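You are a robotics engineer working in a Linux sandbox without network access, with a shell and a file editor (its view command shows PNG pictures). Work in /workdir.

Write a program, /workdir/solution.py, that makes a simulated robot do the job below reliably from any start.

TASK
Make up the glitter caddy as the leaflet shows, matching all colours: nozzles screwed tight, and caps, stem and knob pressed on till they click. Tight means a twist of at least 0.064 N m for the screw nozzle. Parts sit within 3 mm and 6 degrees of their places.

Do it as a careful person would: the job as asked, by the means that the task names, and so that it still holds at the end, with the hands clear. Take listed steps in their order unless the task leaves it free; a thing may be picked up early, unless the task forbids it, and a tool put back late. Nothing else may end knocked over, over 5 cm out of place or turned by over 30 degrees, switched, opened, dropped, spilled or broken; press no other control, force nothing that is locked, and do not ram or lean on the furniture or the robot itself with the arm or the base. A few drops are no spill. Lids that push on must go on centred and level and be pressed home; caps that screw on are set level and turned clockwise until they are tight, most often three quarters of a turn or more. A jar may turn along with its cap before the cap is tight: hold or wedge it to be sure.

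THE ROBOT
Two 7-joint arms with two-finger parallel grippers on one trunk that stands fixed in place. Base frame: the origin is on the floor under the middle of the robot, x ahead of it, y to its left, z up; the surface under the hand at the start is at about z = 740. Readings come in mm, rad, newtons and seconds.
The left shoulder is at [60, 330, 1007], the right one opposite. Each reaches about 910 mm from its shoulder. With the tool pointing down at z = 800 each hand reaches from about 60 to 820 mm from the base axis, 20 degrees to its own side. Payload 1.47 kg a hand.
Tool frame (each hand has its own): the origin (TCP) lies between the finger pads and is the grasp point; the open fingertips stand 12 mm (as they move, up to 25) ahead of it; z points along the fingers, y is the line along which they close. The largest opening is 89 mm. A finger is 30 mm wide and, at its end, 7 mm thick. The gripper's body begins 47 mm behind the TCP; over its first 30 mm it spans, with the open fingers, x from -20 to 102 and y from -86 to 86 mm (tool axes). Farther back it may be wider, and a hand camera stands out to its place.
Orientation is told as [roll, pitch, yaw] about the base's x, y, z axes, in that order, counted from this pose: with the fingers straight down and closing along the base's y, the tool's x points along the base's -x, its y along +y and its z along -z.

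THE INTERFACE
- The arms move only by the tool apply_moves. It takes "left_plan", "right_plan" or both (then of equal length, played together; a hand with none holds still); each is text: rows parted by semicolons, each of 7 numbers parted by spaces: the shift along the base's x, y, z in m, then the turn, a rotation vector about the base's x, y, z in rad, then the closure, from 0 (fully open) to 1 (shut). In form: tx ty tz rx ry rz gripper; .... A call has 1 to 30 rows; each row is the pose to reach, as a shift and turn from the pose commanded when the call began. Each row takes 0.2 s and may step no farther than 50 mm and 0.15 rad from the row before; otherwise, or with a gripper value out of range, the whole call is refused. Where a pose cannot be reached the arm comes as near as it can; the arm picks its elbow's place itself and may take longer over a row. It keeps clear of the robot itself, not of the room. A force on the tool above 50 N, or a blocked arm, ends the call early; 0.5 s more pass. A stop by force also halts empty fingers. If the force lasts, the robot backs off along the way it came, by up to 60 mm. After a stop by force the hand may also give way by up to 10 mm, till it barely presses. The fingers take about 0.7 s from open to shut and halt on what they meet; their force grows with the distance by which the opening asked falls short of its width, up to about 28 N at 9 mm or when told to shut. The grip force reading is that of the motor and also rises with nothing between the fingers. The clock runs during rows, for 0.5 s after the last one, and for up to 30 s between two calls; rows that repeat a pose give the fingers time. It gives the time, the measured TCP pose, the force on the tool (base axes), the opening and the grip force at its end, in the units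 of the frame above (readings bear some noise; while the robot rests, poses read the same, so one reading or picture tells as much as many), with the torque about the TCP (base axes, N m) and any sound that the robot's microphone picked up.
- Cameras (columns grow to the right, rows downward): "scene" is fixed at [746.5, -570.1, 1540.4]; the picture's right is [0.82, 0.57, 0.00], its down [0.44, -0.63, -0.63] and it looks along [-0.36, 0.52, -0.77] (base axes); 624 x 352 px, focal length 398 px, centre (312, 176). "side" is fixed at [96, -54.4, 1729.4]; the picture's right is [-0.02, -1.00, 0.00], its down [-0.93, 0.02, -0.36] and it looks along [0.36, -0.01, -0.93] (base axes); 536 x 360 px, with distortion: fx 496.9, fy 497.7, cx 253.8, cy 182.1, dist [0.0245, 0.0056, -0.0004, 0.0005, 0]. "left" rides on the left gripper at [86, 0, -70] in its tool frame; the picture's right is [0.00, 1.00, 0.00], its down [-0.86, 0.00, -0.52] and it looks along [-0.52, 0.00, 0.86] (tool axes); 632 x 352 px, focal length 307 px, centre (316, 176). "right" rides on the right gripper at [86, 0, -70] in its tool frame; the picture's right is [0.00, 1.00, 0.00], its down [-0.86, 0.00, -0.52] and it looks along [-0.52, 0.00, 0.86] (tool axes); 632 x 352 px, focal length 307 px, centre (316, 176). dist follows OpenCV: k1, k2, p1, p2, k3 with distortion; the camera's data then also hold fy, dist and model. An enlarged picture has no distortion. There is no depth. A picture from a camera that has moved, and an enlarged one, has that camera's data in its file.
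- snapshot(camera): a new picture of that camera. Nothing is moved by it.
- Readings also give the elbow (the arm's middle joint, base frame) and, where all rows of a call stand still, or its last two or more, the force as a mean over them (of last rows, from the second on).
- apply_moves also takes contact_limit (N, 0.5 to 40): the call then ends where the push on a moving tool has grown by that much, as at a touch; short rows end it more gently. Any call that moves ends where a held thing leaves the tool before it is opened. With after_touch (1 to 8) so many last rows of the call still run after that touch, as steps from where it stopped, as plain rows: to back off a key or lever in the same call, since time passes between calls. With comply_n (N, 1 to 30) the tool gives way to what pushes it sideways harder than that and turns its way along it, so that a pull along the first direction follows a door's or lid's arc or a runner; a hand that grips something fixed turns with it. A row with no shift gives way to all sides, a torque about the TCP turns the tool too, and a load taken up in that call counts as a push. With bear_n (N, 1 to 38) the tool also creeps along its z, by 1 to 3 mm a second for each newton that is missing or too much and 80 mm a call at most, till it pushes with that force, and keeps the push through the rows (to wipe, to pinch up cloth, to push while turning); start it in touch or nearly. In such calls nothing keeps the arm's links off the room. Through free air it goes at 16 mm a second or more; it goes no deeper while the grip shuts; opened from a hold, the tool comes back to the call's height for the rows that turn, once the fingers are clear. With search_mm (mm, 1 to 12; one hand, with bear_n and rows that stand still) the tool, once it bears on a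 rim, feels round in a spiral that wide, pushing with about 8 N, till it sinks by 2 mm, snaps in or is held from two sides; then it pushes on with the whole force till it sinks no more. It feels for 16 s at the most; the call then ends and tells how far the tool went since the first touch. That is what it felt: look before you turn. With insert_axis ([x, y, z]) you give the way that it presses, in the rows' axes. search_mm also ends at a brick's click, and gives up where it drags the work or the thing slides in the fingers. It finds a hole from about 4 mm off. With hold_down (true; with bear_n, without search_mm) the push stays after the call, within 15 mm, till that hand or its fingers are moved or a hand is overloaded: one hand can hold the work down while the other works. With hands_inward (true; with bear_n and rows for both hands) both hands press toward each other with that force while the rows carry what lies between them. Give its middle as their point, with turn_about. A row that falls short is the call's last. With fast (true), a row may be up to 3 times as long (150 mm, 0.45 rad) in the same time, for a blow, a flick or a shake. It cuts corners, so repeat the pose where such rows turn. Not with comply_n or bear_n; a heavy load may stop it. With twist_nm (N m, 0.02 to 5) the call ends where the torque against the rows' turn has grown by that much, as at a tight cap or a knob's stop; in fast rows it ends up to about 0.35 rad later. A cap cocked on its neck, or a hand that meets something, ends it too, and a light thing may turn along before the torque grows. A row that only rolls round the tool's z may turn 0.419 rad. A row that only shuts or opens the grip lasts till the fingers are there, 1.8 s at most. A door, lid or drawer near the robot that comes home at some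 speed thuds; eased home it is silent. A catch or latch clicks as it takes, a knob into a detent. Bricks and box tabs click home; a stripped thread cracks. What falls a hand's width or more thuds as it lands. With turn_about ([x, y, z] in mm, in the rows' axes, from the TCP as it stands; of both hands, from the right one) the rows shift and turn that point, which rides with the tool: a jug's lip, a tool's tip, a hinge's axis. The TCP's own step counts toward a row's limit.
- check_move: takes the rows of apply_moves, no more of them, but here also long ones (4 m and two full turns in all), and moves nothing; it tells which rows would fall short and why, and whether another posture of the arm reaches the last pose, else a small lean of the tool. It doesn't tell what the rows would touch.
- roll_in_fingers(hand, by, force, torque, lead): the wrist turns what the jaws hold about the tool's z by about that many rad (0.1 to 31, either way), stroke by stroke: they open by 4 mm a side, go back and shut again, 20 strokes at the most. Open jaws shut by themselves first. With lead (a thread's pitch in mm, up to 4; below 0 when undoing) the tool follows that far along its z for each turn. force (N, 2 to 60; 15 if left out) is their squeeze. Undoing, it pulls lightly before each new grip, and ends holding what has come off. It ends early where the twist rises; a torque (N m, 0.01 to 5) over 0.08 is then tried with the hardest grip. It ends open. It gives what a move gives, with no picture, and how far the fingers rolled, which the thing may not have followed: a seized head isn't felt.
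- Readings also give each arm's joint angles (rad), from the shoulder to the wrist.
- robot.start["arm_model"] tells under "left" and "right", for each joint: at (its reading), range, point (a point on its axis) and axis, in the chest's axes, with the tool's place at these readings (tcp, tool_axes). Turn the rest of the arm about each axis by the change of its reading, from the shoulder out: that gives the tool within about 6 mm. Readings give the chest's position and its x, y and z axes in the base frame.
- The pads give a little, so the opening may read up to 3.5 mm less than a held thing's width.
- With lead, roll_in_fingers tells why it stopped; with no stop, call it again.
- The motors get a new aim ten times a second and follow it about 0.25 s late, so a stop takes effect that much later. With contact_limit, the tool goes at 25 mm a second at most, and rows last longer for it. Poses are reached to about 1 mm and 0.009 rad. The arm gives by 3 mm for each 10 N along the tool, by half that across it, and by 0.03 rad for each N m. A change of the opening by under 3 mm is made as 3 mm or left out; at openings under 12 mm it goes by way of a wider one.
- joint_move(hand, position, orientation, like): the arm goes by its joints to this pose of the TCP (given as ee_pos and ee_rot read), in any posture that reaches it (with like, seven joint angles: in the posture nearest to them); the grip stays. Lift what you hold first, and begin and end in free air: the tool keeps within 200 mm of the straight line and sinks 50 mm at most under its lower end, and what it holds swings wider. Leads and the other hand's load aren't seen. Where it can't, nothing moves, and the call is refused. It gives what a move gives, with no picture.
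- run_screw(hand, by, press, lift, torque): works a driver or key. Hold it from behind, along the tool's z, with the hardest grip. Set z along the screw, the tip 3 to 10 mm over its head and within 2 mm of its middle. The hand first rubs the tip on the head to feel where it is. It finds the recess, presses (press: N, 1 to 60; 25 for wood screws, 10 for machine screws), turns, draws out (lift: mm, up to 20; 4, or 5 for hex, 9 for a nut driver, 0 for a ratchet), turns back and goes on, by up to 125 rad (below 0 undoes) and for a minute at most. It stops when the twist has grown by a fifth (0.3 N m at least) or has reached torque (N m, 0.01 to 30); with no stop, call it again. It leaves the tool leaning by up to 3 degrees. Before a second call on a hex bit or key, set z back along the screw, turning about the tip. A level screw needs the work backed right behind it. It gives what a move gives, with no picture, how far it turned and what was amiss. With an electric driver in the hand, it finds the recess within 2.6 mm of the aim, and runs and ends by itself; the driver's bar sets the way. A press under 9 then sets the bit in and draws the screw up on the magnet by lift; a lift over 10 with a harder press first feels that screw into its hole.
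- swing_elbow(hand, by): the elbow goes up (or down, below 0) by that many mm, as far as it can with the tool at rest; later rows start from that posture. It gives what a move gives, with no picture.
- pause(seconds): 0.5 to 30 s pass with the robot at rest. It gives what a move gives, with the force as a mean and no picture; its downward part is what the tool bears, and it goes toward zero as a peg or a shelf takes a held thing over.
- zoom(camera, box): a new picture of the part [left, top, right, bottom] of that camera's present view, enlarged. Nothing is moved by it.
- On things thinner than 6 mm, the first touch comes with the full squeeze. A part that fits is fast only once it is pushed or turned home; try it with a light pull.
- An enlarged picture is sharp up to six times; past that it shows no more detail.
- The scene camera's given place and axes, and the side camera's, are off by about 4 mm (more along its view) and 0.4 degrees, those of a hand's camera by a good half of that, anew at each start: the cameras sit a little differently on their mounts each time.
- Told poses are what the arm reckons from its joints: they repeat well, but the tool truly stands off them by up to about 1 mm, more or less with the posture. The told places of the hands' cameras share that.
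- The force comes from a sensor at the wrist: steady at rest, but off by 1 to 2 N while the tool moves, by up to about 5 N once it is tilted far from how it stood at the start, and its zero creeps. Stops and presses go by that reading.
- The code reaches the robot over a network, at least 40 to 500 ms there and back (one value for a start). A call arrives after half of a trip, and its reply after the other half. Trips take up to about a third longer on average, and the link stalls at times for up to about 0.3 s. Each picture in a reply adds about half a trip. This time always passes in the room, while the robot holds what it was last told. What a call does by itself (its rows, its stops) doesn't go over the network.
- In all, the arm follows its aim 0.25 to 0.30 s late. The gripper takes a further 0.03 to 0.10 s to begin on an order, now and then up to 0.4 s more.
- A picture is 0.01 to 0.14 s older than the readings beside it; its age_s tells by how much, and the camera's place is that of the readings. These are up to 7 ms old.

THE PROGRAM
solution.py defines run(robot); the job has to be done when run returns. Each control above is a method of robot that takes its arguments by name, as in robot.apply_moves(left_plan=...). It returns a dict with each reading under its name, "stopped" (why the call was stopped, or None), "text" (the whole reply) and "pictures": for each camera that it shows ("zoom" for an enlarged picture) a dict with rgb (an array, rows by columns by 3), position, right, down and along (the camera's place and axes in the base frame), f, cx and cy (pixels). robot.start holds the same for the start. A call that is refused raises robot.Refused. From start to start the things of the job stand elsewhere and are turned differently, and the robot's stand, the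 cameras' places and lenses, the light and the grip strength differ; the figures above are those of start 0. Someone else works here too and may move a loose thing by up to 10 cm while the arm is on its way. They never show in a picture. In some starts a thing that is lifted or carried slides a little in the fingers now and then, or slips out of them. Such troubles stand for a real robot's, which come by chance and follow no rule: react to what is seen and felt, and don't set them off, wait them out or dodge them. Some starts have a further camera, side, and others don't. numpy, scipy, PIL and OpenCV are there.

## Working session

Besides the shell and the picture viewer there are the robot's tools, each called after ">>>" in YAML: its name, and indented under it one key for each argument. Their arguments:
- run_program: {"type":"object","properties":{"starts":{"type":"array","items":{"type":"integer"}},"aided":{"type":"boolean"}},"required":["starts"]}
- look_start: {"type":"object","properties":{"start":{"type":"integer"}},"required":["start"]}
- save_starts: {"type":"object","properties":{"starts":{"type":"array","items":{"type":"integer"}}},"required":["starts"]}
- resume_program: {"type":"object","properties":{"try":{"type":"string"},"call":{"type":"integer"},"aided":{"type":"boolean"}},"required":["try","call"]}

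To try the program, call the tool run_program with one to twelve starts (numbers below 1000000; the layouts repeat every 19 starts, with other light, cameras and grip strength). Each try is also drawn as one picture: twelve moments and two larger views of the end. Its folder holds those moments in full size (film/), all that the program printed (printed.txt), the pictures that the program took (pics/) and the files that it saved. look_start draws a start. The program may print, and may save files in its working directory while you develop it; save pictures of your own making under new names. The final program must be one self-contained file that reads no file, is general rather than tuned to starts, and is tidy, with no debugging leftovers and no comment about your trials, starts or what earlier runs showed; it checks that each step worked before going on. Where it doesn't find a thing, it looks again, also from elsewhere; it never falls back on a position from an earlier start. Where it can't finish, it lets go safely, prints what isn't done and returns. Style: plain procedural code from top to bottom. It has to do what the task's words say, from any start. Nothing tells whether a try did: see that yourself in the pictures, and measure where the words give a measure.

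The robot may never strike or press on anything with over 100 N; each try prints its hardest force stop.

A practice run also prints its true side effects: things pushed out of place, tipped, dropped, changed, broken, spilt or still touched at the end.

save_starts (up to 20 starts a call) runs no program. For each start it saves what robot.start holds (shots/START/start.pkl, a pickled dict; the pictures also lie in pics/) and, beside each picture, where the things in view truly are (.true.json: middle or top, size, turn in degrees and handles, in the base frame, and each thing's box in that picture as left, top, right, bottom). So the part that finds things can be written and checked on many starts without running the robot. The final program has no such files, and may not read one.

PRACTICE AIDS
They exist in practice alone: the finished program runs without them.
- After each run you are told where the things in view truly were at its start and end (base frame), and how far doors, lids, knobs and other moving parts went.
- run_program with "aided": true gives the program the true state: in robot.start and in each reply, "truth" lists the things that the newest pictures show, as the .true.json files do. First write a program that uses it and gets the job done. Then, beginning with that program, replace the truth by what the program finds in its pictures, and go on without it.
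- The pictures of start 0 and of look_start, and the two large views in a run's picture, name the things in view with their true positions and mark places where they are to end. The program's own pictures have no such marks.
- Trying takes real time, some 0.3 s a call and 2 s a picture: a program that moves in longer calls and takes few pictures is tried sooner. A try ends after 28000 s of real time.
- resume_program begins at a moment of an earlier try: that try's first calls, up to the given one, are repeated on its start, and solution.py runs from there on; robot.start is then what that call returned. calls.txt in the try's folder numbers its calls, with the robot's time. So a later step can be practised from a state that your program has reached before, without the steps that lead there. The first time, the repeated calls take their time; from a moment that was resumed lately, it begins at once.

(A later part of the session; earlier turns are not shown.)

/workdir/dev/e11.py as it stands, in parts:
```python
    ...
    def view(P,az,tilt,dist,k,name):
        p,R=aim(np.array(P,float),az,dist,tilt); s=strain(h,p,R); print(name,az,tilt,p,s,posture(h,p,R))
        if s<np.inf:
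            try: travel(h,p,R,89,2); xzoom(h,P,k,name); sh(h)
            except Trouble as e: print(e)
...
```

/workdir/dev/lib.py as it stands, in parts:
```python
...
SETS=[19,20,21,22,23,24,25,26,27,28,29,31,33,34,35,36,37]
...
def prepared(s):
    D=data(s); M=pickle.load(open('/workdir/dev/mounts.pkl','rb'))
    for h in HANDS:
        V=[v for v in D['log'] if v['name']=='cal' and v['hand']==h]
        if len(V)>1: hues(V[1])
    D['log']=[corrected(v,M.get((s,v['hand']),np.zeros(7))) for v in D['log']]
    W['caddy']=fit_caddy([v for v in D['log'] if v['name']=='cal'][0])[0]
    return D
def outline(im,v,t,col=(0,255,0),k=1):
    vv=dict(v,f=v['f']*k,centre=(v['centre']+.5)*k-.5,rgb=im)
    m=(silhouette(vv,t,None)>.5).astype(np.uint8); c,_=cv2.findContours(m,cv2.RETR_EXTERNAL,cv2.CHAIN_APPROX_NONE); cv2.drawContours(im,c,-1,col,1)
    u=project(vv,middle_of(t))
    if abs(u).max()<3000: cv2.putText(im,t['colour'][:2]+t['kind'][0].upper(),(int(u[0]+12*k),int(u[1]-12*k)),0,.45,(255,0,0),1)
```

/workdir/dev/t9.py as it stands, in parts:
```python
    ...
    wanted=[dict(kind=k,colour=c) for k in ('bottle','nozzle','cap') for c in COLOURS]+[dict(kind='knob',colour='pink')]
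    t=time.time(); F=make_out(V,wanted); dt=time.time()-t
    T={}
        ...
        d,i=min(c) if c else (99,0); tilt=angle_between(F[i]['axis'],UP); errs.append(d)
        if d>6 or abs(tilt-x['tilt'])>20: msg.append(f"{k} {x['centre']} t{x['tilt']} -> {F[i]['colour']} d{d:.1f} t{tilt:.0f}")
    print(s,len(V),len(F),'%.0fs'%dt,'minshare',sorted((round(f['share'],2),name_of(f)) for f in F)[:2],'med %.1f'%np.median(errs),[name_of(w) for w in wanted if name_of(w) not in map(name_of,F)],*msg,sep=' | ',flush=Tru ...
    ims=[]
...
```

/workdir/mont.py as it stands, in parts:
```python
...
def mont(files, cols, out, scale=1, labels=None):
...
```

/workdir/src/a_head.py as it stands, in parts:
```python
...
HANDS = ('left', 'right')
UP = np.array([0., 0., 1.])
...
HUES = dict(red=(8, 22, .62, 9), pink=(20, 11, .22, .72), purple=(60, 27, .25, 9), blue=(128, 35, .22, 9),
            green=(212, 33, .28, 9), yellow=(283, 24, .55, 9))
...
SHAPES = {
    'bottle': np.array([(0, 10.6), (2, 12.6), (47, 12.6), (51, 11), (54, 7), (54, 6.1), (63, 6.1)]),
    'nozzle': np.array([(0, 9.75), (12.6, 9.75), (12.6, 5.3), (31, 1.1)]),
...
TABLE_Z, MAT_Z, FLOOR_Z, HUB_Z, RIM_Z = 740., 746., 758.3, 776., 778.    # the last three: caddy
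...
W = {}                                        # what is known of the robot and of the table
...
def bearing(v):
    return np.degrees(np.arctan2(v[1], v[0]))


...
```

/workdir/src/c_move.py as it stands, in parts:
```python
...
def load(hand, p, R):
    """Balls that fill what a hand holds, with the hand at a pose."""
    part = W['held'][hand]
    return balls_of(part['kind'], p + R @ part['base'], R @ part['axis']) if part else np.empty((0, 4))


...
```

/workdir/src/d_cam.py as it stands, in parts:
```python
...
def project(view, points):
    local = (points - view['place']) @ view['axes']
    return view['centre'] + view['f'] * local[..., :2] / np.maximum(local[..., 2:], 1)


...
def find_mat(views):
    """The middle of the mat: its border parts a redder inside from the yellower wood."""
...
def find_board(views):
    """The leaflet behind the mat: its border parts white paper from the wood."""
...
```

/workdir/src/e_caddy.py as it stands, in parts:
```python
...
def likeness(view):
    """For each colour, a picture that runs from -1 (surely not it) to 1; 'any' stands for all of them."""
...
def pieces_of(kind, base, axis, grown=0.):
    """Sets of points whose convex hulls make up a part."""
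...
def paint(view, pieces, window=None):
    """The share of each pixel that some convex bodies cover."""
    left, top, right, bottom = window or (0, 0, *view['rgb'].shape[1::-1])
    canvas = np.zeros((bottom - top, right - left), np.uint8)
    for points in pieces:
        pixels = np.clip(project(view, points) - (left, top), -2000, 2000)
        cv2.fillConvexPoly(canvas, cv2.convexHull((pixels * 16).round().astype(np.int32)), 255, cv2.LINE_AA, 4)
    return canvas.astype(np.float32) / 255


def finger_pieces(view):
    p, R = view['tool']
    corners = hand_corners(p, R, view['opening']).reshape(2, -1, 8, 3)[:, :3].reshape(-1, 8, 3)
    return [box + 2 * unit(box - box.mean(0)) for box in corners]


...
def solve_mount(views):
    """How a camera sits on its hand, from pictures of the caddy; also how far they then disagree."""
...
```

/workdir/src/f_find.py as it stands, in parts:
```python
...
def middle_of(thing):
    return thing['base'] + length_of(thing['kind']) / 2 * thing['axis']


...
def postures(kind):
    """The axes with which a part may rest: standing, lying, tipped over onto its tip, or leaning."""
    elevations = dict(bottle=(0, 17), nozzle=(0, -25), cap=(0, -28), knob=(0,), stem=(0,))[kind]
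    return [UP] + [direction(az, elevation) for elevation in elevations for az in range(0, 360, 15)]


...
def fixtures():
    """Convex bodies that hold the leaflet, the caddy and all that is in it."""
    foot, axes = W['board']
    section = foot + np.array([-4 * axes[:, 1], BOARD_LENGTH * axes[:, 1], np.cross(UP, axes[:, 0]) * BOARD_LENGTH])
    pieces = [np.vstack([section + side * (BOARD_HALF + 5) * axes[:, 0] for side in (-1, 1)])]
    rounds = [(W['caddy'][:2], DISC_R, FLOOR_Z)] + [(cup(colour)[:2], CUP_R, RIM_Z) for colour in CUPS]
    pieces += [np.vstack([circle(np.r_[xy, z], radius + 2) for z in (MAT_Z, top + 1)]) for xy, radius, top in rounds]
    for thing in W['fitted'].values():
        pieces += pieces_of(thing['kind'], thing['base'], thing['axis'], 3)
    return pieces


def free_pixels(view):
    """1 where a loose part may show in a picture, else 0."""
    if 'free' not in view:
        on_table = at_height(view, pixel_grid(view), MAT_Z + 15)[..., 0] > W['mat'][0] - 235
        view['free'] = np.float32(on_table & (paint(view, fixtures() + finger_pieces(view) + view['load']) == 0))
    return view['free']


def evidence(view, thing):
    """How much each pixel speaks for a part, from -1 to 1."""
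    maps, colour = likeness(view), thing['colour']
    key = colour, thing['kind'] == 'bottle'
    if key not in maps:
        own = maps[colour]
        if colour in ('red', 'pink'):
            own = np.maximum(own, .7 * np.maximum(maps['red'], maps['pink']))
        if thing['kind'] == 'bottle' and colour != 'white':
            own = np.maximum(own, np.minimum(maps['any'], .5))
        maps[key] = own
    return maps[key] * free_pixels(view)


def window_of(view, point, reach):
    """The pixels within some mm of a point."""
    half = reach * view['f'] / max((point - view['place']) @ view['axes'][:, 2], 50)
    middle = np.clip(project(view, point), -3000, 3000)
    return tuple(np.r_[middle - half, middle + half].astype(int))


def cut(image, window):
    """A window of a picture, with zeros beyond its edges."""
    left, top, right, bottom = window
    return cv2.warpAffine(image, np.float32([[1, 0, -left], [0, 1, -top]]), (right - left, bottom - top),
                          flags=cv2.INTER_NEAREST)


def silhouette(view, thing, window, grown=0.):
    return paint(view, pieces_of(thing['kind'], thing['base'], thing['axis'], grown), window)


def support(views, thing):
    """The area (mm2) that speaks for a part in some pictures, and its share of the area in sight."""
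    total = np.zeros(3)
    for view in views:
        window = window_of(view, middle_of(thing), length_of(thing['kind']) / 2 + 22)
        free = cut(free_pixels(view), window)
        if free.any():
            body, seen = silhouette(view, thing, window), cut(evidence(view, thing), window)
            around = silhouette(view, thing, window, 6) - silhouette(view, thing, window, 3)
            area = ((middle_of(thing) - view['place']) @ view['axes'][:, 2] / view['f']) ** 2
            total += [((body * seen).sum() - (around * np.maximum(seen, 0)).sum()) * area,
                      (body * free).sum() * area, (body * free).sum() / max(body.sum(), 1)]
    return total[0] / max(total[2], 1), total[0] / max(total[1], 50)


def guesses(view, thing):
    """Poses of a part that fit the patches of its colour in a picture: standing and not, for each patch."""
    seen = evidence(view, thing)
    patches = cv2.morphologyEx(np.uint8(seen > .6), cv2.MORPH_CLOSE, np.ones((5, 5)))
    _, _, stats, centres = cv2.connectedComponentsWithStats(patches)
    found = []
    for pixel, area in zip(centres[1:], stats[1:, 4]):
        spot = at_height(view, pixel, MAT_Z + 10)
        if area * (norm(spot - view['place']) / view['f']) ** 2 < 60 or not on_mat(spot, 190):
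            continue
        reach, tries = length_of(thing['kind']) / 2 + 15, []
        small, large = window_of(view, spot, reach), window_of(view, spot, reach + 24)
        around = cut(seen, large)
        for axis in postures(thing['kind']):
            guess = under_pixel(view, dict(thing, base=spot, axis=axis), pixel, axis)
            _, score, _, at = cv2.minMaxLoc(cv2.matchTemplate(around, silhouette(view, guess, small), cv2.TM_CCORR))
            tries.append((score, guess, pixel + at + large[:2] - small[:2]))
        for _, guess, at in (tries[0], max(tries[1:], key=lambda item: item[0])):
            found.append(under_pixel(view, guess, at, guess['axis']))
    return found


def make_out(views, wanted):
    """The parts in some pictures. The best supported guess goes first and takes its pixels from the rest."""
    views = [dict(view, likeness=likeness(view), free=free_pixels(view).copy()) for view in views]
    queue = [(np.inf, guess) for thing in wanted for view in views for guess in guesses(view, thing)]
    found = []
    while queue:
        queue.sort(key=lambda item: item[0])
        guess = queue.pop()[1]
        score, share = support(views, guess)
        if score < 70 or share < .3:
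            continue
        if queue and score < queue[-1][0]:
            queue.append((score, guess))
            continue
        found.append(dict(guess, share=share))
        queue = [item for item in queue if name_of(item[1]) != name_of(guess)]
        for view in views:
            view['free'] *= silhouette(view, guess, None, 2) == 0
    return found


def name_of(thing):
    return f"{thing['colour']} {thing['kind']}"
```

View /workdir/v/a.png

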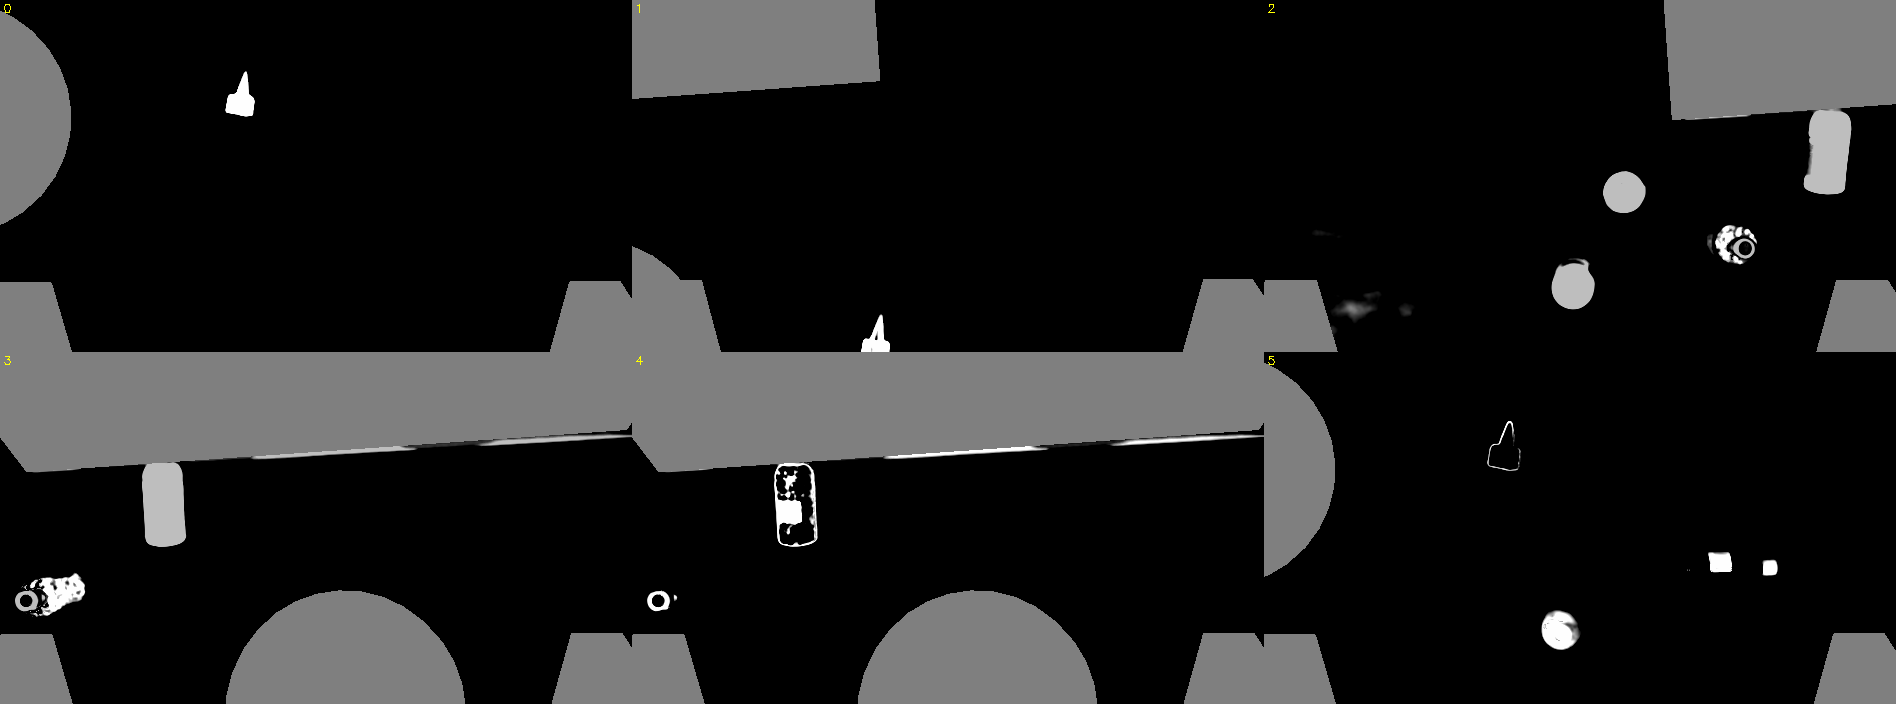

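```bash
cd /workdir && python - <<'E'
s=open('src/e_caddy.py').read()
old=s[s.index("    canvas = np.zeros((bottom - top"):s.index("def finger_pieces")]
new='''    canvas = np.zeros((3 * (bottom - top), 3 * (right - left)), np.uint8)
    for points in pieces:
        pixels = 3 * np.clip(project(view, points) - (left, top), -2000, 2000) + 1
        cv2.fillConvexPoly(canvas, cv2.convexHull((pixels * 8).round().astype(np.int32)), 255, cv2.LINE_8, 3)
    return cv2.resize(canvas, (right - left, bottom - top), interpolation=cv2.INTER_AREA) / np.float32(255)


'''
s=s.replace(old,new)
open('src/e_caddy.py','w').write(s)
s=open('src/f_find.py').read()
s=s.replace("""            own = np.maximum(own, np.minimum(maps['any'], .5))
""","""            size = 2 * int(2.5 * view['f'] / (view['place'][2] - MAT_Z)) + 1
            own = cv2.morphologyEx(np.maximum(own, np.minimum(maps['any'], .5)), cv2.MORPH_CLOSE,
                                   cv2.getStructuringElement(cv2.MORPH_ELLIPSE, (size, size)))
""")
s=s.replace("-4 * axes[:, 1]","-8 * np.cross(UP, axes[:, 0])")
s=s.replace("knob=(0,), stem","knob=(), stem")
s=s.replace("""        for _, guess, at in (tries[0], max(tries[1:], key=lambda item: item[0])):""","""        for _, guess, at in tries[:1] + sorted(tries[1:], key=lambda item: item[0])[-1:]:""")
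open('src/f_find.py','w').write(s)
E
cat > dev/t11.py <<'E'
exec(open('/workdir/dev/lib.py').read())
for s in SETS:
    D=prepared(s); V=[v for v in D['log'] if v['name']=='tile']
    m,sc=find_mat(V); b=find_board(V); print(s,W['mat'],m-W['mat'],int(sc),b[0]-W['board'][0],round(bearing(b[1][:,0])-bearing(W['board'][1][:,0])))
E
(python dev/t11.py > /tmp/t11.txt 2>&1 &) ; python dev/t9.py 2>&1 | sed 's/np.float64//g'; cat /tmp/t11.txt
```

```text
19 | 9 | 17 | 9s | minshare | [((0.43), 'pink knob'), ((0.51), 'red bottle')] | med 0.8 | ['white bottle', 'green nozzle'] | bottle [391.0, -214.0, 777.0] t0 -> green d227.9 t0 | nozzle [267.0, -128.0, 755.0] t0 -> purple d130.3 t90 | cap [416.0, -127.0, 753.0] t90 -> blue d49.0 t118 | cap [444.0, -167.0, 753.0] t90 -> blue d0.6 t118
20 | 8 | 17 | 10s | minshare | [((0.42), 'green bottle'), ((0.49), 'yellow bottle')] | med 2.3 | ['purple bottle', 'white nozzle'] | bottle [588.0, 296.0, 761.0] t73 -> yellow d8.9 t90 | bottle [449.0, 424.0, 777.0] t0 -> yellow d191.2 t90 | bottle [436.0, -62.0, 777.0] t0 -> green d141.7 t0 | nozzle [356.0, -129.0, 756.0] t90 -> yellow d3.5 t115 | cap [268.0, 395.0, 753.0] t90 -> yellow d2.7 t118 | cap [412.0, 339.0, 753.0] t90 -> blue d2.5 t118
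21 | 9 | 18 | 11s | minshare | [((0.47), 'purple bottle'), ((0.49), 'blue bottle')] | med 2.0 | ['white bottle'] | bottle [592.0, -157.0, 777.0] t0 -> red d67.8 t0
22 | 9 | 17 | 12s | minshare | [((0.39), 'green bottle'), ((0.58), 'pink knob')] | med 4.0 | ['yellow bottle', 'white bottle'] | bottle [499.0, 249.0, 777.0] t0 -> purple d100.1 t0 | bottle [594.0, -147.0, 777.0] t0 -> green d97.7 t0 | nozzle [422.0, -205.0, 756.0] t90 -> yellow d3.8 t115 | cap [300.0, 371.0, 753.0] t90 -> yellow d4.0 t118 | cap [351.0, -18.0, 753.0] t90 -> green d3.0 t118 | cap [278.0, 261.0, 747.0] t90 -> blue d4.4 t118
23 | 9 | 18 | 12s | minshare | [((0.48), 'green bottle'), ((0.48), 'red bottle')] | med 1.6 | ['yellow bottle'] | bottle [549.0, 91.0, 777.0] t0 -> purple d131.0 t0 | bottle [467.0, -315.0, 777.0] t0 -> green d136.8 t0 | nozzle [362.0, 270.0, 756.0] t90 -> red d2.7 t115 | nozzle [449.0, -401.0, 750.0] t90 -> yellow d3.6 t115 | nozzle [276.0, -355.0, 756.0] t90 -> purple d3.5 t115
24 | 9 | 17 | 12s | minshare | [((0.43), 'blue bottle'), ((0.52), 'pink knob')] | med 1.3 | ['yellow bottle', 'white bottle'] | bottle [542.0, 87.0, 777.0] t0 -> blue d88.2 t0 | bottle [579.0, -266.0, 777.0] t0 -> red d100.2 t90 | nozzle [586.0, -383.0, 756.0] t90 -> yellow d8.8 t115
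25 | 9 | 17 | 11s | minshare | [((0.4), 'green bottle'), ((0.43), 'pink knob')] | med 4.3 | ['yellow bottle', 'white bottle'] | bottle [638.0, 201.0, 777.0] t0 -> blue d66.1 t0 | bottle [569.0, -151.0, 777.0] t0 -> green d50.1 t0
26 | 8 | 18 | 11s | minshare | [((0.41), 'green cap'), ((0.51), 'pink knob')] | med 1.2 | ['yellow bottle'] | bottle [588.0, 130.0, 762.0] t69 -> red d9.5 t90 | bottle [552.0, 240.0, 777.0] t0 -> red d118.1 t90 | bottle [323.0, -235.0, 752.0] t90 -> green d9.0 t73 | bottle [526.0, -187.0, 777.0] t0 -> green d210.1 t73 | cap [525.0, -130.0, 753.0] t90 -> red d0.4 t118
27 | 9 | 17 | 12s | minshare | [((0.5), 'blue cap'), ((0.53), 'white nozzle')] | med 1.0 | ['yellow bottle', 'white bottle'] | bottle [573.0, 220.0, 777.0] t0 -> red d77.3 t0 | bottle [388.0, -211.0, 777.0] t0 -> green d121.3 t90 | nozzle [493.0, -253.0, 756.0] t90 -> yellow d2.9 t115 | cap [349.0, 393.0, 747.0] t118 -> blue d1.9 t90
28 | 9 | 16 | 12s | minshare | [((0.48), 'blue bottle'), ((0.53), 'red bottle')] | med 1.3 | ['yellow bottle', 'white bottle', 'pink knob'] | bottle [606.0, 244.0, 752.0] t90 -> purple d104.3 t0 | bottle [418.0, -168.0, 777.0] t0 -> red d136.4 t0 | nozzle [528.0, -256.0, 756.0] t90 -> yellow d2.6 t115 | cap [367.0, -65.0, 753.0] t90 -> green d1.4 t118
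29 | 9 | 18 | 11s | minshare | [((0.3), 'yellow bottle'), ((0.46), 'green bottle')] | med 1.3 | ['white bottle'] | bottle [591.0, 224.0, 777.0] t0 -> purple d87.0 t0 | bottle [543.0, -188.0, 777.0] t0 -> green d89.4 t0 | cap [586.0, -281.0, 753.0] t90 -> red d0.6 t118 | nozzle [388.0, -249.0, 756.0] t90 -> yellow d2.5 t115 | cap [293.0, -209.0, 753.0] t90 -> green d0.8 t118
31 | 9 | 17 | 10s | minshare | [((0.52), 'green bottle'), ((0.58), 'pink knob')] | med 1.0 | ['yellow bottle', 'white bottle'] | bottle [541.0, -134.0, 777.0] t0 -> red d88.7 t90 | bottle [375.0, -274.0, 777.0] t0 -> green d88.8 t0 | nozzle [365.0, -357.0, 750.0] t90 -> yellow d2.1 t115 | nozzle [331.0, -380.0, 750.0] t88 -> blue d4.3 t115 | nozzle [383.0, -120.0, 756.0] t90 -> purple d2.5 t115
33 | 9 | 18 | 10s | minshare | [((0.47), 'yellow bottle'), ((0.49), 'blue bottle')] | med 1.2 | ['white bottle'] | bottle [371.0, -289.0, 777.0] t0 -> green d169.9 t0 | nozzle [346.0, 297.0, 750.0] t90 -> red d2.4 t115 | cap [539.0, -362.0, 753.0] t90 -> red d1.0 t118
34 | 9 | 17 | 9s | minshare | [((0.37), 'blue bottle'), ((0.41), 'purple bottle')] | med 1.6 | ['yellow bottle', 'white bottle'] | bottle [592.0, 291.0, 777.0] t0 -> blue d93.2 t0 | bottle [415.0, -142.0, 777.0] t0 -> green d69.5 t0 | nozzle [459.0, 444.0, 750.0] t90 -> red d3.0 t115 | nozzle [603.0, -178.0, 756.0] t90 -> yellow d2.5 t115 | cap [271.0, 174.0, 747.0] t90 -> yellow d0.4 t118
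35 | 9 | 18 | 8s | minshare | [((0.47), 'red bottle'), ((0.57), 'pink knob')] | med 1.3 | ['yellow bottle'] | bottle [465.0, 312.0, 777.0] t0 -> purple d90.1 t0 | bottle [325.0, -146.0, 777.0] t0 -> green d220.7 t0 | cap [377.0, -37.0, 753.0] t90 -> green d1.3 t118
36 | 9 | 16 | 8s | minshare | [((0.34), 'white bottle'), ((0.51), 'green bottle')] | med 2.6 | ['yellow bottle', 'blue bottle', 'pink knob'] | bottle [595.0, 268.0, 777.0] t0 -> purple d185.2 t90 | bottle [597.0, 212.0, 777.0] t0 -> purple d217.4 t90 | bottle [650.0, 302.0, 777.0] t0 -> purple d121.5 t90 | bottle [583.0, -258.0, 772.0] t0 -> green d170.9 t0 | cap [615.0, -213.0, 753.0] t90 -> red d1.3 t118 | cap [522.0, 352.0, 753.0] t90 -> yellow d2.6 t118 | nozzle [350.0, -77.0, 750.0] t90 -> purple d3.3 t115
37 | 9 | 19 | 10s | minshare | [((0.36), 'red bottle'), ((0.4), 'blue bottle')] | med 1.3 | [] | nozzle [471.0, -320.0, 756.0] t90 -> yellow d2.8 t115 | cap [416.0, 304.0, 753.0] t90 -> yellow d0.9 t118 | cap [324.0, 158.0, 753.0] t90 -> green d0.9 t118
19 [452. -18. 746.] [-2.  4.  0.] 134 [0. 0. 0.] 1
20 [398. 138. 746.] [2. 0. 0.] 115 [0. 4. 0.] 0
21 [454.  88. 746.] [-4.  0.  0.] 125 [-6.  4.  0.] -1
22 [450.  92. 746.] [-2. -2.  0.] 114 [-4. -4.  0.] 1
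23 [398. -60. 746.] [2. 2. 0.] 119 [2. 0. 0.] 0
24 [448. -52. 746.] [  0. -10.   0.] 128 [0. 8. 0.] 0
25 [502.  44. 746.] [ 0. -4.  0.] 125 [-2. -8.  0.] -1
26 [394. 148. 746.] [  6. -10.   0.] 120 [4. 4. 0.] 0
27 [450.  48. 746.] [ 0. -2.  0.] 109 [ -6. -12.   0.] -1
28 [396.  40. 746.] [4. 0. 0.] 119 [ 2. -4.  0.] 1
29 [450.  40. 746.] [0. 0. 0.] 133 [ 0. -4.  0.] 1
31 [400. -10. 746.] [ 0. -2.  0.] 140 [0. 8. 0.] 0
33 [402. -50. 746.] [ 0. -2.  0.] 111 [ -2. -16.   0.] 0
34 [452.  90. 746.] [-2.  0.  0.] 136 [ -4. -12.   0.] 0
35 [404.  78. 746.] [-2.  2.  0.] 123 [-2.  8.  0.] 1
36 [552.  88. 746.] [-2.  2.  0.] 126 [-6.  0.  0.] 0
37 [468.   0. 746.] [ 4. -2.  0.] 132 [ 2. 12.  0.] 0
```

```bash
cd /workdir && cat > dev/t10.py <<'E'
exec(open('/workdir/dev/lib.py').read())
D=prepared(27); V=[v for v in D['log'] if v['name']=='tile']
ims=[]
for c in ('white','yellow'):
  for i,v in enumerate(V):
    for g in guesses(v,dict(kind='bottle',colour=c)):
      if support([v],g)[1]>.2: print(i,c,middle_of(g),g['axis'],np.array(support(V,g)),[(j,np.round(support([w],g),1)) for j,w in enumerate(V) if support([w],g)[0]!=0])
for i,c,P in ((6,'white',[388,-211,746]),(7,'white',[388,-211,746]),(1,'yellow',[573,220,746]),(2,'yellow',[573,220,746]),(3,'yellow',[573,220,746])):
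    t=dict(kind='bottle',colour=c,base=np.array(P,float),axis=UP); v=V[i]; w=window_of(v,middle_of(t),50)
    e=cv2.cvtColor(np.uint8(evidence(v,t)*127+127),cv2.COLOR_GRAY2BGR); im=v['rgb'][...,::-1].copy(); outline(im,v,t); outline(e,v,t); ims+=[cut(im,w),cut(e,w)]
mont(ims,5,'v/a.png',2.2)
E
python dev/t10.py
```

```text
4 white [317.6 134.6 758.6] [0.97 0.26 0.  ] [-919.82   -0.59] [(0, array([-1125. ,    -0.7])), (1, array([-9.5, -0.2])), (4, array([128.6,   0.5])), (5, array([-1026.8,    -0.7]))]
5 white [216.82  92.8  771.5 ] [0. 0. 1.] [-312.42   -0.42] [(0, array([-387.8,   -1. ])), (5, array([75.3,  0.2]))]
6 white [ 397.96 -208.3   777.5 ] [0. 0. 1.] [45.67  0.06] [(6, array([298.5,   0.6])), (7, array([-226.5,   -0.3]))]
6 white [ 417.33 -203.63  758.6 ] [0.97 0.26 0.  ] [-659.96   -0.44] [(6, array([316.8,   0.6])), (7, array([-1202.4,    -0.8]))]
6 white [211.59 -74.63 760.67] [ 0.68 -0.68  0.29] [-469.29   -0.43] [(5, array([-574.8,   -1. ])), (6, array([105.5,   0.2]))]
7 white [ 388.99 -211.2   777.5 ] [0. 0. 1.] [149.3    0.21] [(6, array([107. ,   0.2])), (7, array([172.1,   0.3]))]
3 yellow [574.18 219.48 777.5 ] [0. 0. 1.] [96.35  0.11] [(1, array([-27.5,  -0.2])), (2, array([-13.9,  -0. ])), (3, array([324.7,   0.3])), (4, array([-51.5,  -0.2]))]
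8 yellow [ 492.83 -261.88  777.5 ] [0. 0. 1.] [111.52   0.16] [(7, array([46.3,  0.1])), (8, array([87. ,  0.5]))]
8 yellow [ 478.75 -248.2   758.6 ] [-0.71  0.71  0.  ] [-487.23   -0.33] [(7, array([-642.8,   -0.4])), (8, array([105.4,   0.7]))]
```

View /workdir/v/a.png

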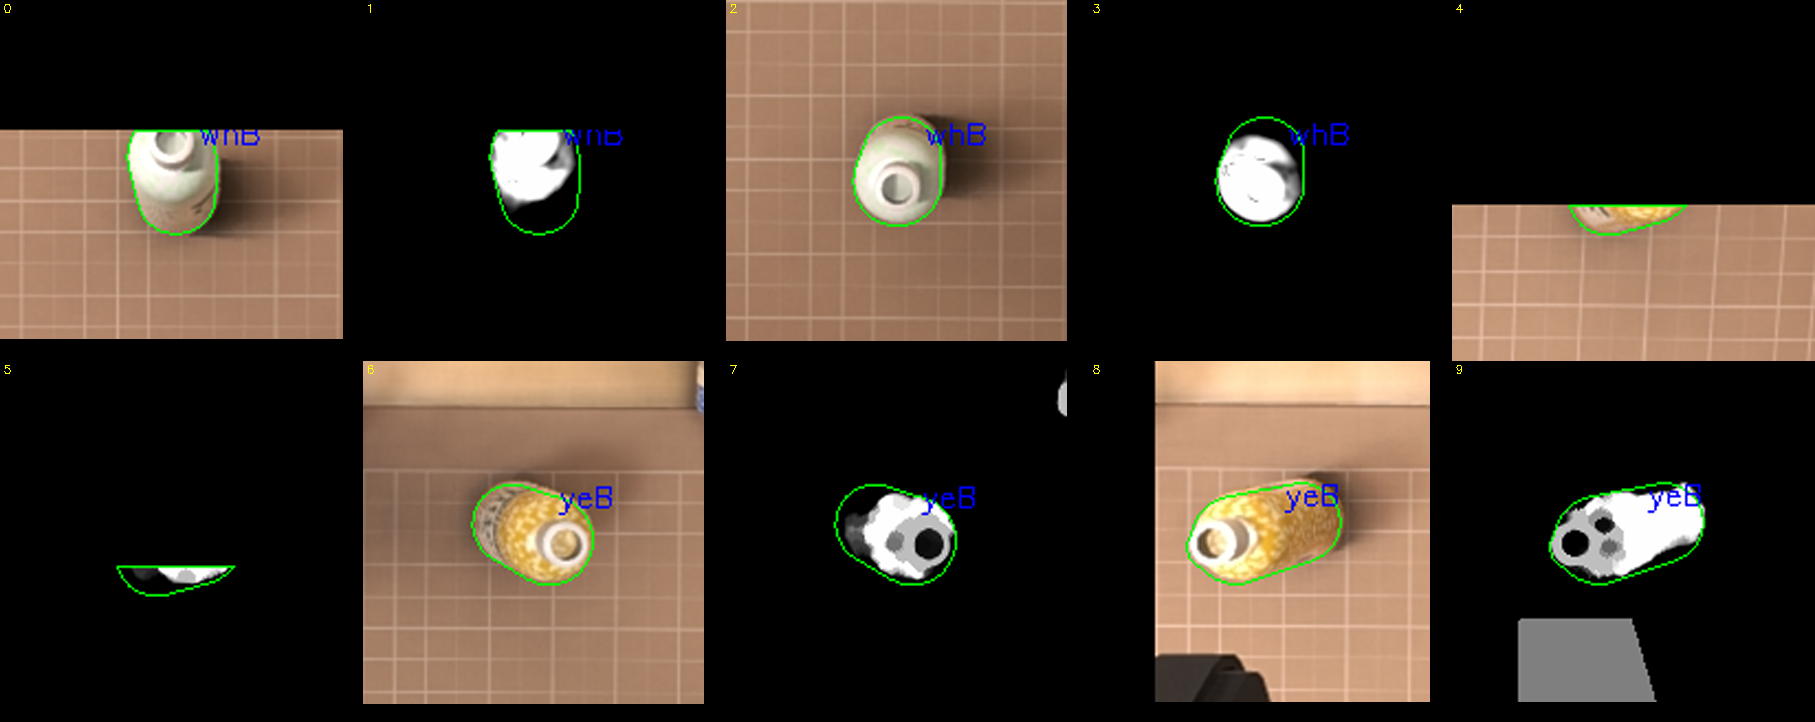

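```bash
cd /workdir && python - <<'E'
s=open('src/f_find.py').read()
old=s[s.index("    if key not in maps:"):s.index("    return maps[key] * free")]
new='''    if key not in maps:
        own = maps[colour]
        if colour in ('red', 'pink'):
            own = np.maximum(own, .7 * np.maximum(maps['red'], maps['pink']))
        if thing['kind'] == 'bottle':            # glitter is speckled with white, and a label looks like wood
            size = 2 * int(2.5 * view['f'] / (view['place'][2] - MAT_Z)) + 1
            own = cv2.morphologyEx(own, cv2.MORPH_CLOSE, cv2.getStructuringElement(cv2.MORPH_ELLIPSE, (size, size)))
            own = np.max([own, .6 * maps['white'], np.minimum(-maps['any'], -.25)], axis=0)
        maps[key] = np.maximum(own, -.6)
'''
new=new.replace("np.minimum(-maps['any'], -.25)","np.minimum(-maps['any'], -.2)")
s=s.replace(old,new)
s=s.replace("np.uint8(seen > .6)","np.uint8(seen > .65)")
s=s.replace("share < .3","share < .25")
open('src/f_find.py','w').write(s)
s=open('dev/t9.py').read()
s=s.replace("    t=time.time(); F","    W['mat']=find_mat(V)[0]; W['board']=find_board(V)\n    t=time.time(); F")
s=s.replace("abs(tilt-x['tilt'])>20","abs(tilt-x['tilt'])>35")
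s=s.replace("(round(f['share'],2),name_of(f))","'%.2f %s'%(f['share'],name_of(f))")
open('dev/t9.py','w').write(s)
E
cat > dev/par.sh <<'E'
#!/bin/bash
# usage: par.sh script ; runs on all sets in two processes
export OMP_NUM_THREADS=1 OPENBLAS_NUM_THREADS=1
f=$1; shift
A=${A:-"19 20 21 22 23 24 25 26 27"}; B=${B:-"28 29 31 33 34 35 36 37"}
python $f $A > /tmp/pa.txt 2>&1 & python $f $B > /tmp/pb.txt 2>&1; wait; cat /tmp/pa.txt /tmp/pb.txt
E
chmod +x dev/par.sh; dev/par.sh dev/t9.py
```

```text
19 | 9 | 19 | 9s | minshare | ['0.25 red bottle', '0.34 green nozzle'] | med 0.8 | [] | nozzle [267.0, -128.0, 755.0] t0 -> purple d130.3 t90 | cap [416.0, -127.0, 753.0] t90 -> blue d49.0 t118
20 | 8 | 18 | 9s | minshare | ['0.27 purple bottle', '0.37 white nozzle'] | med 2.3 | ['green bottle'] | bottle [305.0, -113.0, 777.0] t0 -> white d139.3 t0 | bottle [449.0, 424.0, 777.0] t0 -> purple d25.9 t73
21 | 9 | 18 | 11s | minshare | ['0.38 red bottle', '0.47 yellow bottle'] | med 2.4 | ['purple bottle'] | bottle [495.0, 285.0, 777.0] t0 -> blue d119.4 t0
22 | 9 | 17 | 11s | minshare | ['0.58 purple bottle', '0.60 pink knob'] | med 4.0 | ['green bottle', 'yellow bottle'] | bottle [499.0, 249.0, 777.0] t0 -> purple d100.4 t0 | bottle [500.0, -137.0, 777.0] t0 -> white d94.9 t0
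23 | 9 | 18 | 11s | minshare | ['0.29 green bottle', '0.29 yellow bottle'] | med 1.9 | ['yellow nozzle'] | bottle [549.0, 91.0, 777.0] t0 -> purple d130.8 t0 | bottle [346.0, -380.0, 777.0] t0 -> green d13.3 t0 | nozzle [449.0, -401.0, 750.0] t90 -> blue d152.9 t90
24 | 9 | 19 | 11s | minshare | ['0.26 green bottle', '0.32 yellow bottle'] | med 0.8 | [] | bottle [425.0, -375.0, 777.0] t0 -> green d12.5 t0
25 | 9 | 16 | 10s | minshare | ['0.38 white bottle', '0.45 pink knob'] | med 4.9 | ['green bottle', 'red bottle', 'yellow nozzle'] | bottle [656.0, -105.0, 777.0] t0 -> yellow d65.6 t0 | bottle [638.0, 201.0, 777.0] t0 -> blue d65.8 t0 | bottle [519.0, -151.0, 777.0] t0 -> white d46.4 t0 | nozzle [608.0, -152.0, 756.0] t90 -> blue d203.6 t90
26 | 8 | 18 | 9s | minshare | ['0.26 yellow bottle', '0.51 blue bottle'] | med 1.6 | ['yellow nozzle'] | bottle [552.0, 240.0, 777.0] t0 -> red d116.6 t73 | nozzle [504.0, -70.0, 756.0] t90 -> blue d138.5 t115
27 | 9 | 19 | 11s | minshare | ['0.31 yellow bottle', '0.33 red bottle'] | med 1.2 | []
28 | 9 | 18 | 13s | minshare | ['0.25 pink knob', '0.33 red bottle'] | med 1.4 | ['yellow nozzle'] | bottle [606.0, 244.0, 752.0] t90 -> white d22.1 t0 | bottle [418.0, -168.0, 777.0] t0 -> red d135.5 t0 | nozzle [528.0, -256.0, 756.0] t90 -> blue d108.6 t90
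29 | 9 | 17 | 11s | minshare | ['0.30 yellow bottle', '0.42 white bottle'] | med 1.8 | ['green bottle', 'red bottle'] | bottle [609.0, -114.0, 777.0] t0 -> white d97.5 t0 | bottle [591.0, 224.0, 777.0] t0 -> purple d87.2 t0 | bottle [525.0, -276.0, 777.0] t0 -> white d91.5 t0
31 | 9 | 19 | 10s | minshare | ['0.33 yellow bottle', '0.43 green bottle'] | med 0.9 | []
33 | 9 | 19 | 11s | minshare | ['0.38 green bottle', '0.40 white bottle'] | med 1.2 | [] | bottle [371.0, -289.0, 777.0] t0 -> green d167.5 t0
34 | 9 | 19 | 9s | minshare | ['0.30 red bottle', '0.36 yellow bottle'] | med 1.8 | [] | bottle [592.0, 291.0, 777.0] t0 -> blue d92.4 t0
35 | 9 | 19 | 8s | minshare | ['0.27 yellow bottle', '0.29 red bottle'] | med 1.3 | []
36 | 9 | 17 | 8s | minshare | ['0.26 green bottle', '0.36 blue bottle'] | med 2.4 | ['yellow bottle', 'red bottle'] | bottle [595.0, 268.0, 777.0] t0 -> blue d63.9 t0 | bottle [597.0, 212.0, 777.0] t0 -> blue d103.5 t0 | bottle [691.0, -125.0, 777.0] t0 -> green d6.4 t0
37 | 9 | 17 | 9s | minshare | ['0.47 blue bottle', '0.51 yellow bottle'] | med 1.5 | ['green bottle', 'red bottle'] | bottle [669.0, -118.0, 772.0] t0 -> yellow d74.3 t90 | bottle [477.0, -218.0, 777.0] t0 -> white d138.7 t0
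```

```bash
cd /workdir && cat > dev/t10.py <<'E'
exec(open('/workdir/dev/lib.py').read())
COL=dict(red=(0,0,255),pink=(200,150,255),purple=(255,0,160),blue=(255,90,0),green=(0,200,0),yellow=(0,230,255),white=(255,255,255))
def classes(v):
    m=likeness(v); im=np.zeros_like(v['rgb']); im[m['any']>0]=(110,110,110)
    for k,c in COL.items(): im[m[k]>0]=c
    return im
print(sorted(pickle.load(open('dev/mounts.pkl','rb'))))
ims=[];lab=[]
for s in (23,25,29,36,37):
  D=prepared(s); V=[v for v in D['log'] if v['name']=='tile']; n=0
  for x in V[4]['truth']:
    if 'bottle' in x['name'] and x['tilt']<5:
      t=dict(kind='bottle',colour='xx',base=np.array(x['centre'])-31.5*UP,axis=UP)
      for v in V:
        u=project(v,middle_of(t))
        if 20<u[0]<610 and 20<u[1]<330 and n<7:
          w=window_of(v,middle_of(t),36); n+=1
          ims.append(np.vstack([cv2.resize(cut(a,w),(160,160),interpolation=cv2.INTER_CUBIC) for a in (v['rgb'][...,::-1].copy(),classes(v))])); lab.append(str(s))
mont(ims,12,'v/a.png',1,lab)
E
python dev/t10.py
```

```text
[(19, 'left'), (19, 'right'), (20, 'right'), (21, 'right'), (22, 'right'), (23, 'left'), (23, 'right'), (24, 'left'), (24, 'right'), (25, 'right'), (26, 'right'), (27, 'left'), (27, 'right'), (28, 'left'), (28, 'right'), (29, 'left'), (29, 'right'), (31, 'left'), (31, 'right'), (33, 'left'), (33, 'right'), (34, 'left'), (34, 'right'), (35, 'left'), (35, 'right'), (36, 'left'), (36, 'right'), (37, 'left'), (37, 'right')]
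```

View /workdir/v/a.png

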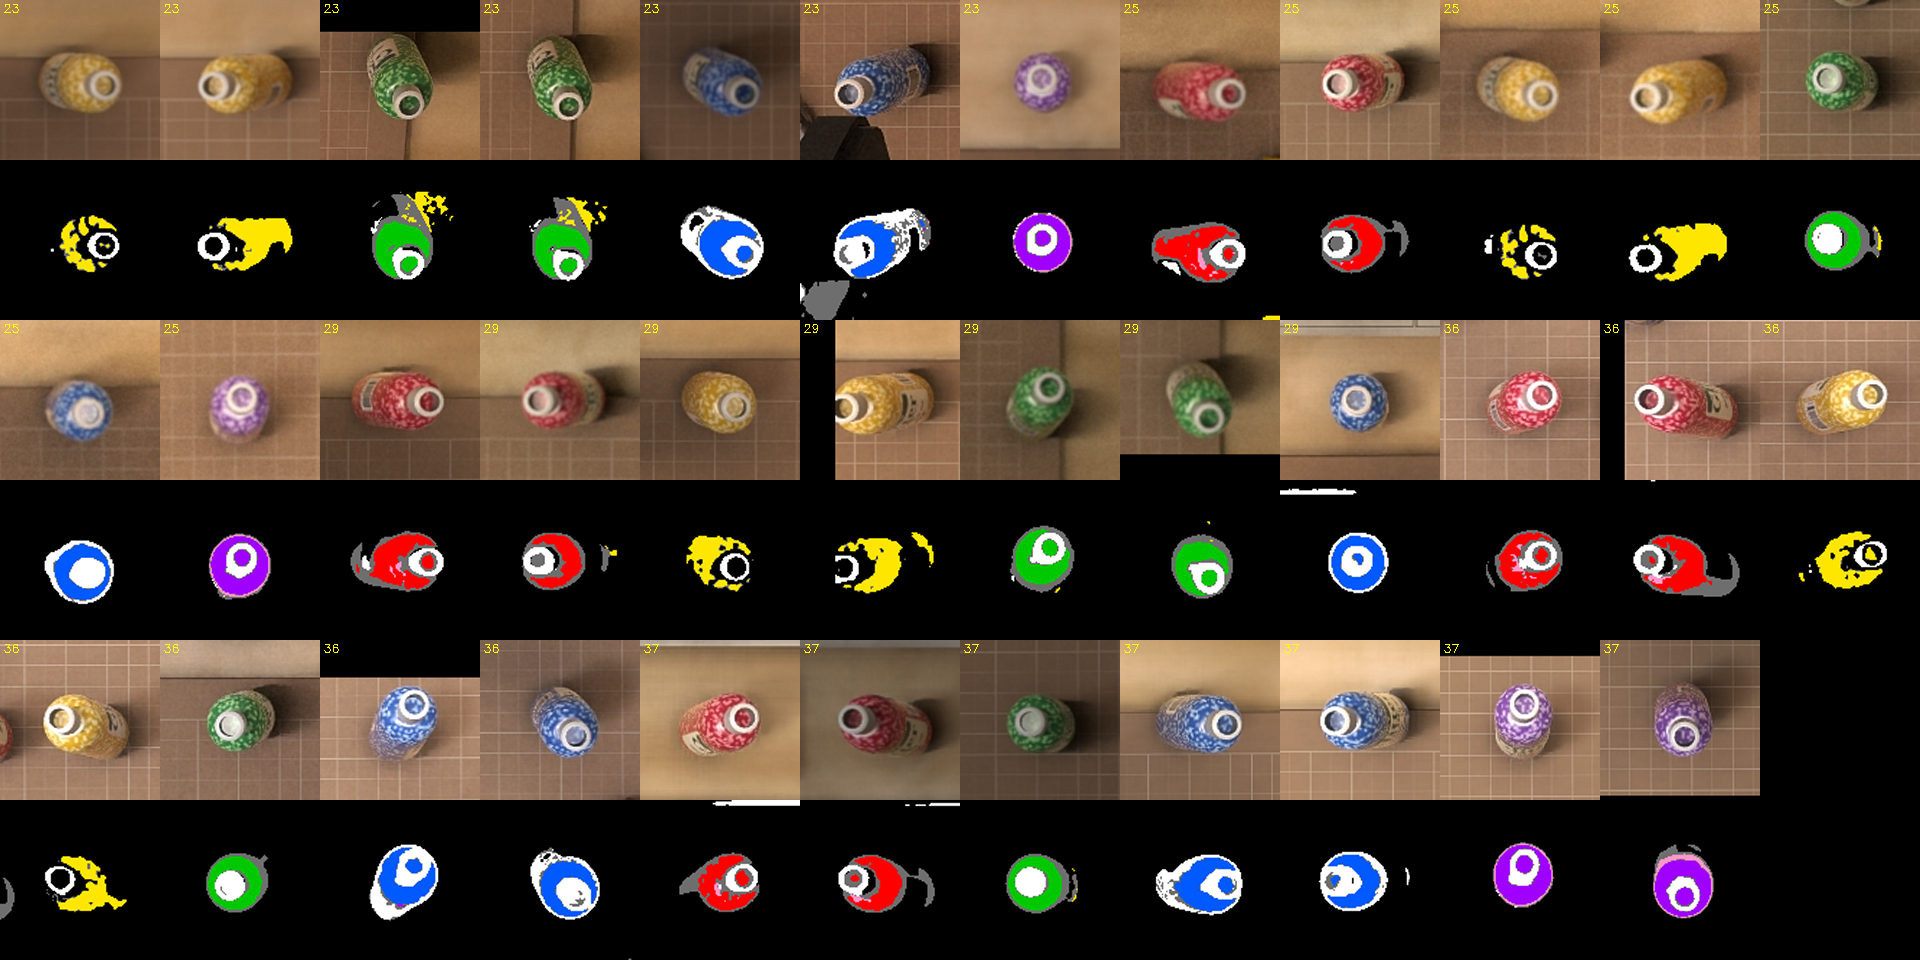

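```bash
cd /workdir && python - <<'E'
s=open('src/f_find.py').read()
old=s[s.index("def evidence"):s.index("def window_of")]
new='''def evidence(view, thing):
    """How much each pixel speaks for a part, up to 1: one layer for each of its zones."""
    maps, colour = likeness(view), thing['colour']
    key = colour, thing['kind'] == 'bottle'
    if key not in maps:
        layers = [maps[colour]]
        if colour in ('red', 'pink'):
            layers = [np.maximum(maps[colour], .7 * np.maximum(maps['red'], maps['pink']))]
        if thing['kind'] == 'bottle':            # glitter is speckled with white, and a label looks like wood
            size = 2 * int(2.5 * view['f'] / (view['place'][2] - MAT_Z)) + 1
            own = cv2.morphologyEx(layers[0], cv2.MORPH_CLOSE, cv2.getStructuringElement(cv2.MORPH_ELLIPSE, (size, size)))
            hued = np.max([maps[other] for other in HUES], axis=0)
            glitter = np.max([own, .6 * maps['white'], .4 * np.minimum(maps['any'], -hued) - .1], axis=0)
            layers = [glitter, np.maximum(glitter, -.25), np.maximum(maps['white'], .2 * own - .2)]
        maps[key] = np.maximum(np.dstack(layers), -.6)
    return maps[key] * free_pixels(view)[..., None]


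def zones(view, thing, window):
    """Where a part shows in a window: a bottle as shoulder, body and neck, any other as a whole."""
    pieces = pieces_of(thing['kind'], thing['base'], thing['axis'])
    whole = paint(view, pieces, window)
    if thing['kind'] != 'bottle':
        return whole[..., None]
    upper, neck = paint(view, [pieces[0][64:], pieces[1]], window), paint(view, pieces[1:], window)
    return np.dstack([upper - neck, whole - upper, neck])


'''
s=s.replace(old,new)
s=s.replace("""    return cv2.warpAffine(image, np.float32([[1, 0, -left], [0, 1, -top]]), (right - left, bottom - top),
                          flags=cv2.INTER_NEAREST)
""","""    part = cv2.warpAffine(image, np.float32([[1, 0, -left], [0, 1, -top]]), (right - left, bottom - top))
    return part.reshape(part.shape[:2] + image.shape[2:])
""")
old=s[s.index("        free = cut(free_pixels"):s.index("    return total[0]")]
new='''        free = cut(free_pixels(view), window)[..., None]
        if free.any():
            body, seen = zones(view, thing, window), cut(evidence(view, thing), window)
            around = silhouette(view, thing, window, 6) - silhouette(view, thing, window, 3)
            area = ((middle_of(thing) - view['place']) @ view['axes'][:, 2] / view['f']) ** 2
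            total += [((body * seen).sum() - (around * np.maximum(seen[..., 0], 0)).sum()) * area,
                      (body * free).sum() * area, (body * free).sum() / max(body.sum(), 1)]
'''
s=s.replace(old,new)
s=s.replace("np.uint8(seen > .65)","np.uint8(seen[..., 0] > .65)")
s=s.replace("cv2.matchTemplate(around, silhouette(view, guess, small)","cv2.matchTemplate(around, zones(view, guess, small)")
open('src/f_find.py','w').write(s)
s=open('src/a_head.py').read()
s=s.replace("(2, 12.6), (47, 12.6)","(2, 12.6), (43, 12.6), (47, 12.6)")
open('src/a_head.py','w').write(s)
s=open('dev/lib.py').read()
s=s.replace("""    D['log']=[corrected""","""    for h in HANDS:
        V=[v for v in D['log'] if v['name']=='cal' and v['hand']==h]
        if (s,h) not in M and len(V)>0:
            V=V+[v for v in D['log'][4:5] if v['hand']==h]; M[s,h]=solve_mount(V)[0]
    D['log']=[corrected""")
open('dev/lib.py','w').write(s)
E
dev/par.sh dev/t9.py
```

```text
19 | 9 | 19 | 15s | minshare | ['0.34 green nozzle', '0.43 red bottle'] | med 0.8 | [] | nozzle [267.0, -128.0, 755.0] t0 -> purple d130.3 t90 | cap [416.0, -127.0, 753.0] t90 -> blue d49.0 t118
20 | 8 | 19 | 17s | minshare | ['0.34 purple bottle', '0.37 white nozzle'] | med 2.5 | [] | bottle [449.0, 424.0, 777.0] t0 -> purple d10.6 t0 | bottle [436.0, -62.0, 777.0] t0 -> green d142.3 t0
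21 | 9 | 19 | 20s | minshare | ['0.36 purple bottle', '0.39 yellow bottle'] | med 2.0 | []
22 | 9 | 18 | 21s | minshare | ['0.44 green bottle', '0.60 pink knob'] | med 4.0 | ['yellow bottle'] | bottle [499.0, 249.0, 777.0] t0 -> purple d100.7 t0
23 | 9 | 19 | 20s | minshare | ['0.27 yellow bottle', '0.41 green bottle'] | med 1.3 | []
24 | 9 | 19 | 24s | minshare | ['0.29 yellow bottle', '0.38 white bottle'] | med 1.0 | []
25 | 9 | 18 | 21s | minshare | ['0.41 white bottle', '0.43 red bottle'] | med 1.3 | ['yellow bottle'] | bottle [638.0, 201.0, 777.0] t0 -> blue d65.1 t0
26 | 8 | 19 | 19s | minshare | ['0.30 yellow bottle', '0.53 green cap'] | med 1.1 | [] | bottle [323.0, -235.0, 752.0] t90 -> green d9.0 t73
27 | 9 | 19 | 20s | minshare | ['0.28 yellow bottle', '0.44 white bottle'] | med 1.0 | []
28 | 9 | 18 | 22s | minshare | ['0.25 pink knob', '0.29 white bottle'] | med 1.3 | ['yellow bottle'] | bottle [606.0, 244.0, 752.0] t90 -> purple d102.9 t0 | bottle [463.0, -338.0, 753.0] t90 -> green d8.5 t73
29 | 9 | 19 | 19s | minshare | ['0.26 yellow bottle', '0.41 white bottle'] | med 1.3 | [] | bottle [591.0, 224.0, 777.0] t0 -> purple d86.9 t0
31 | 9 | 19 | 20s | minshare | ['0.29 yellow bottle', '0.49 white bottle'] | med 0.9 | []
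33 | 9 | 19 | 20s | minshare | ['0.47 white bottle', '0.49 blue bottle'] | med 1.1 | [] | bottle [371.0, -289.0, 777.0] t0 -> green d169.8 t0
34 | 9 | 19 | 18s | minshare | ['0.33 yellow bottle', '0.45 blue bottle'] | med 1.4 | [] | bottle [592.0, 291.0, 777.0] t0 -> blue d93.2 t0
35 | 9 | 19 | 18s | minshare | ['0.31 yellow bottle', '0.38 white bottle'] | med 1.0 | []
36 | 9 | 18 | 17s | minshare | ['0.35 red bottle', '0.40 blue bottle'] | med 2.0 | ['yellow bottle'] | bottle [597.0, 212.0, 777.0] t0 -> red d55.0 t0
37 | 9 | 19 | 19s | minshare | ['0.34 red bottle', '0.47 green bottle'] | med 1.3 | []
```

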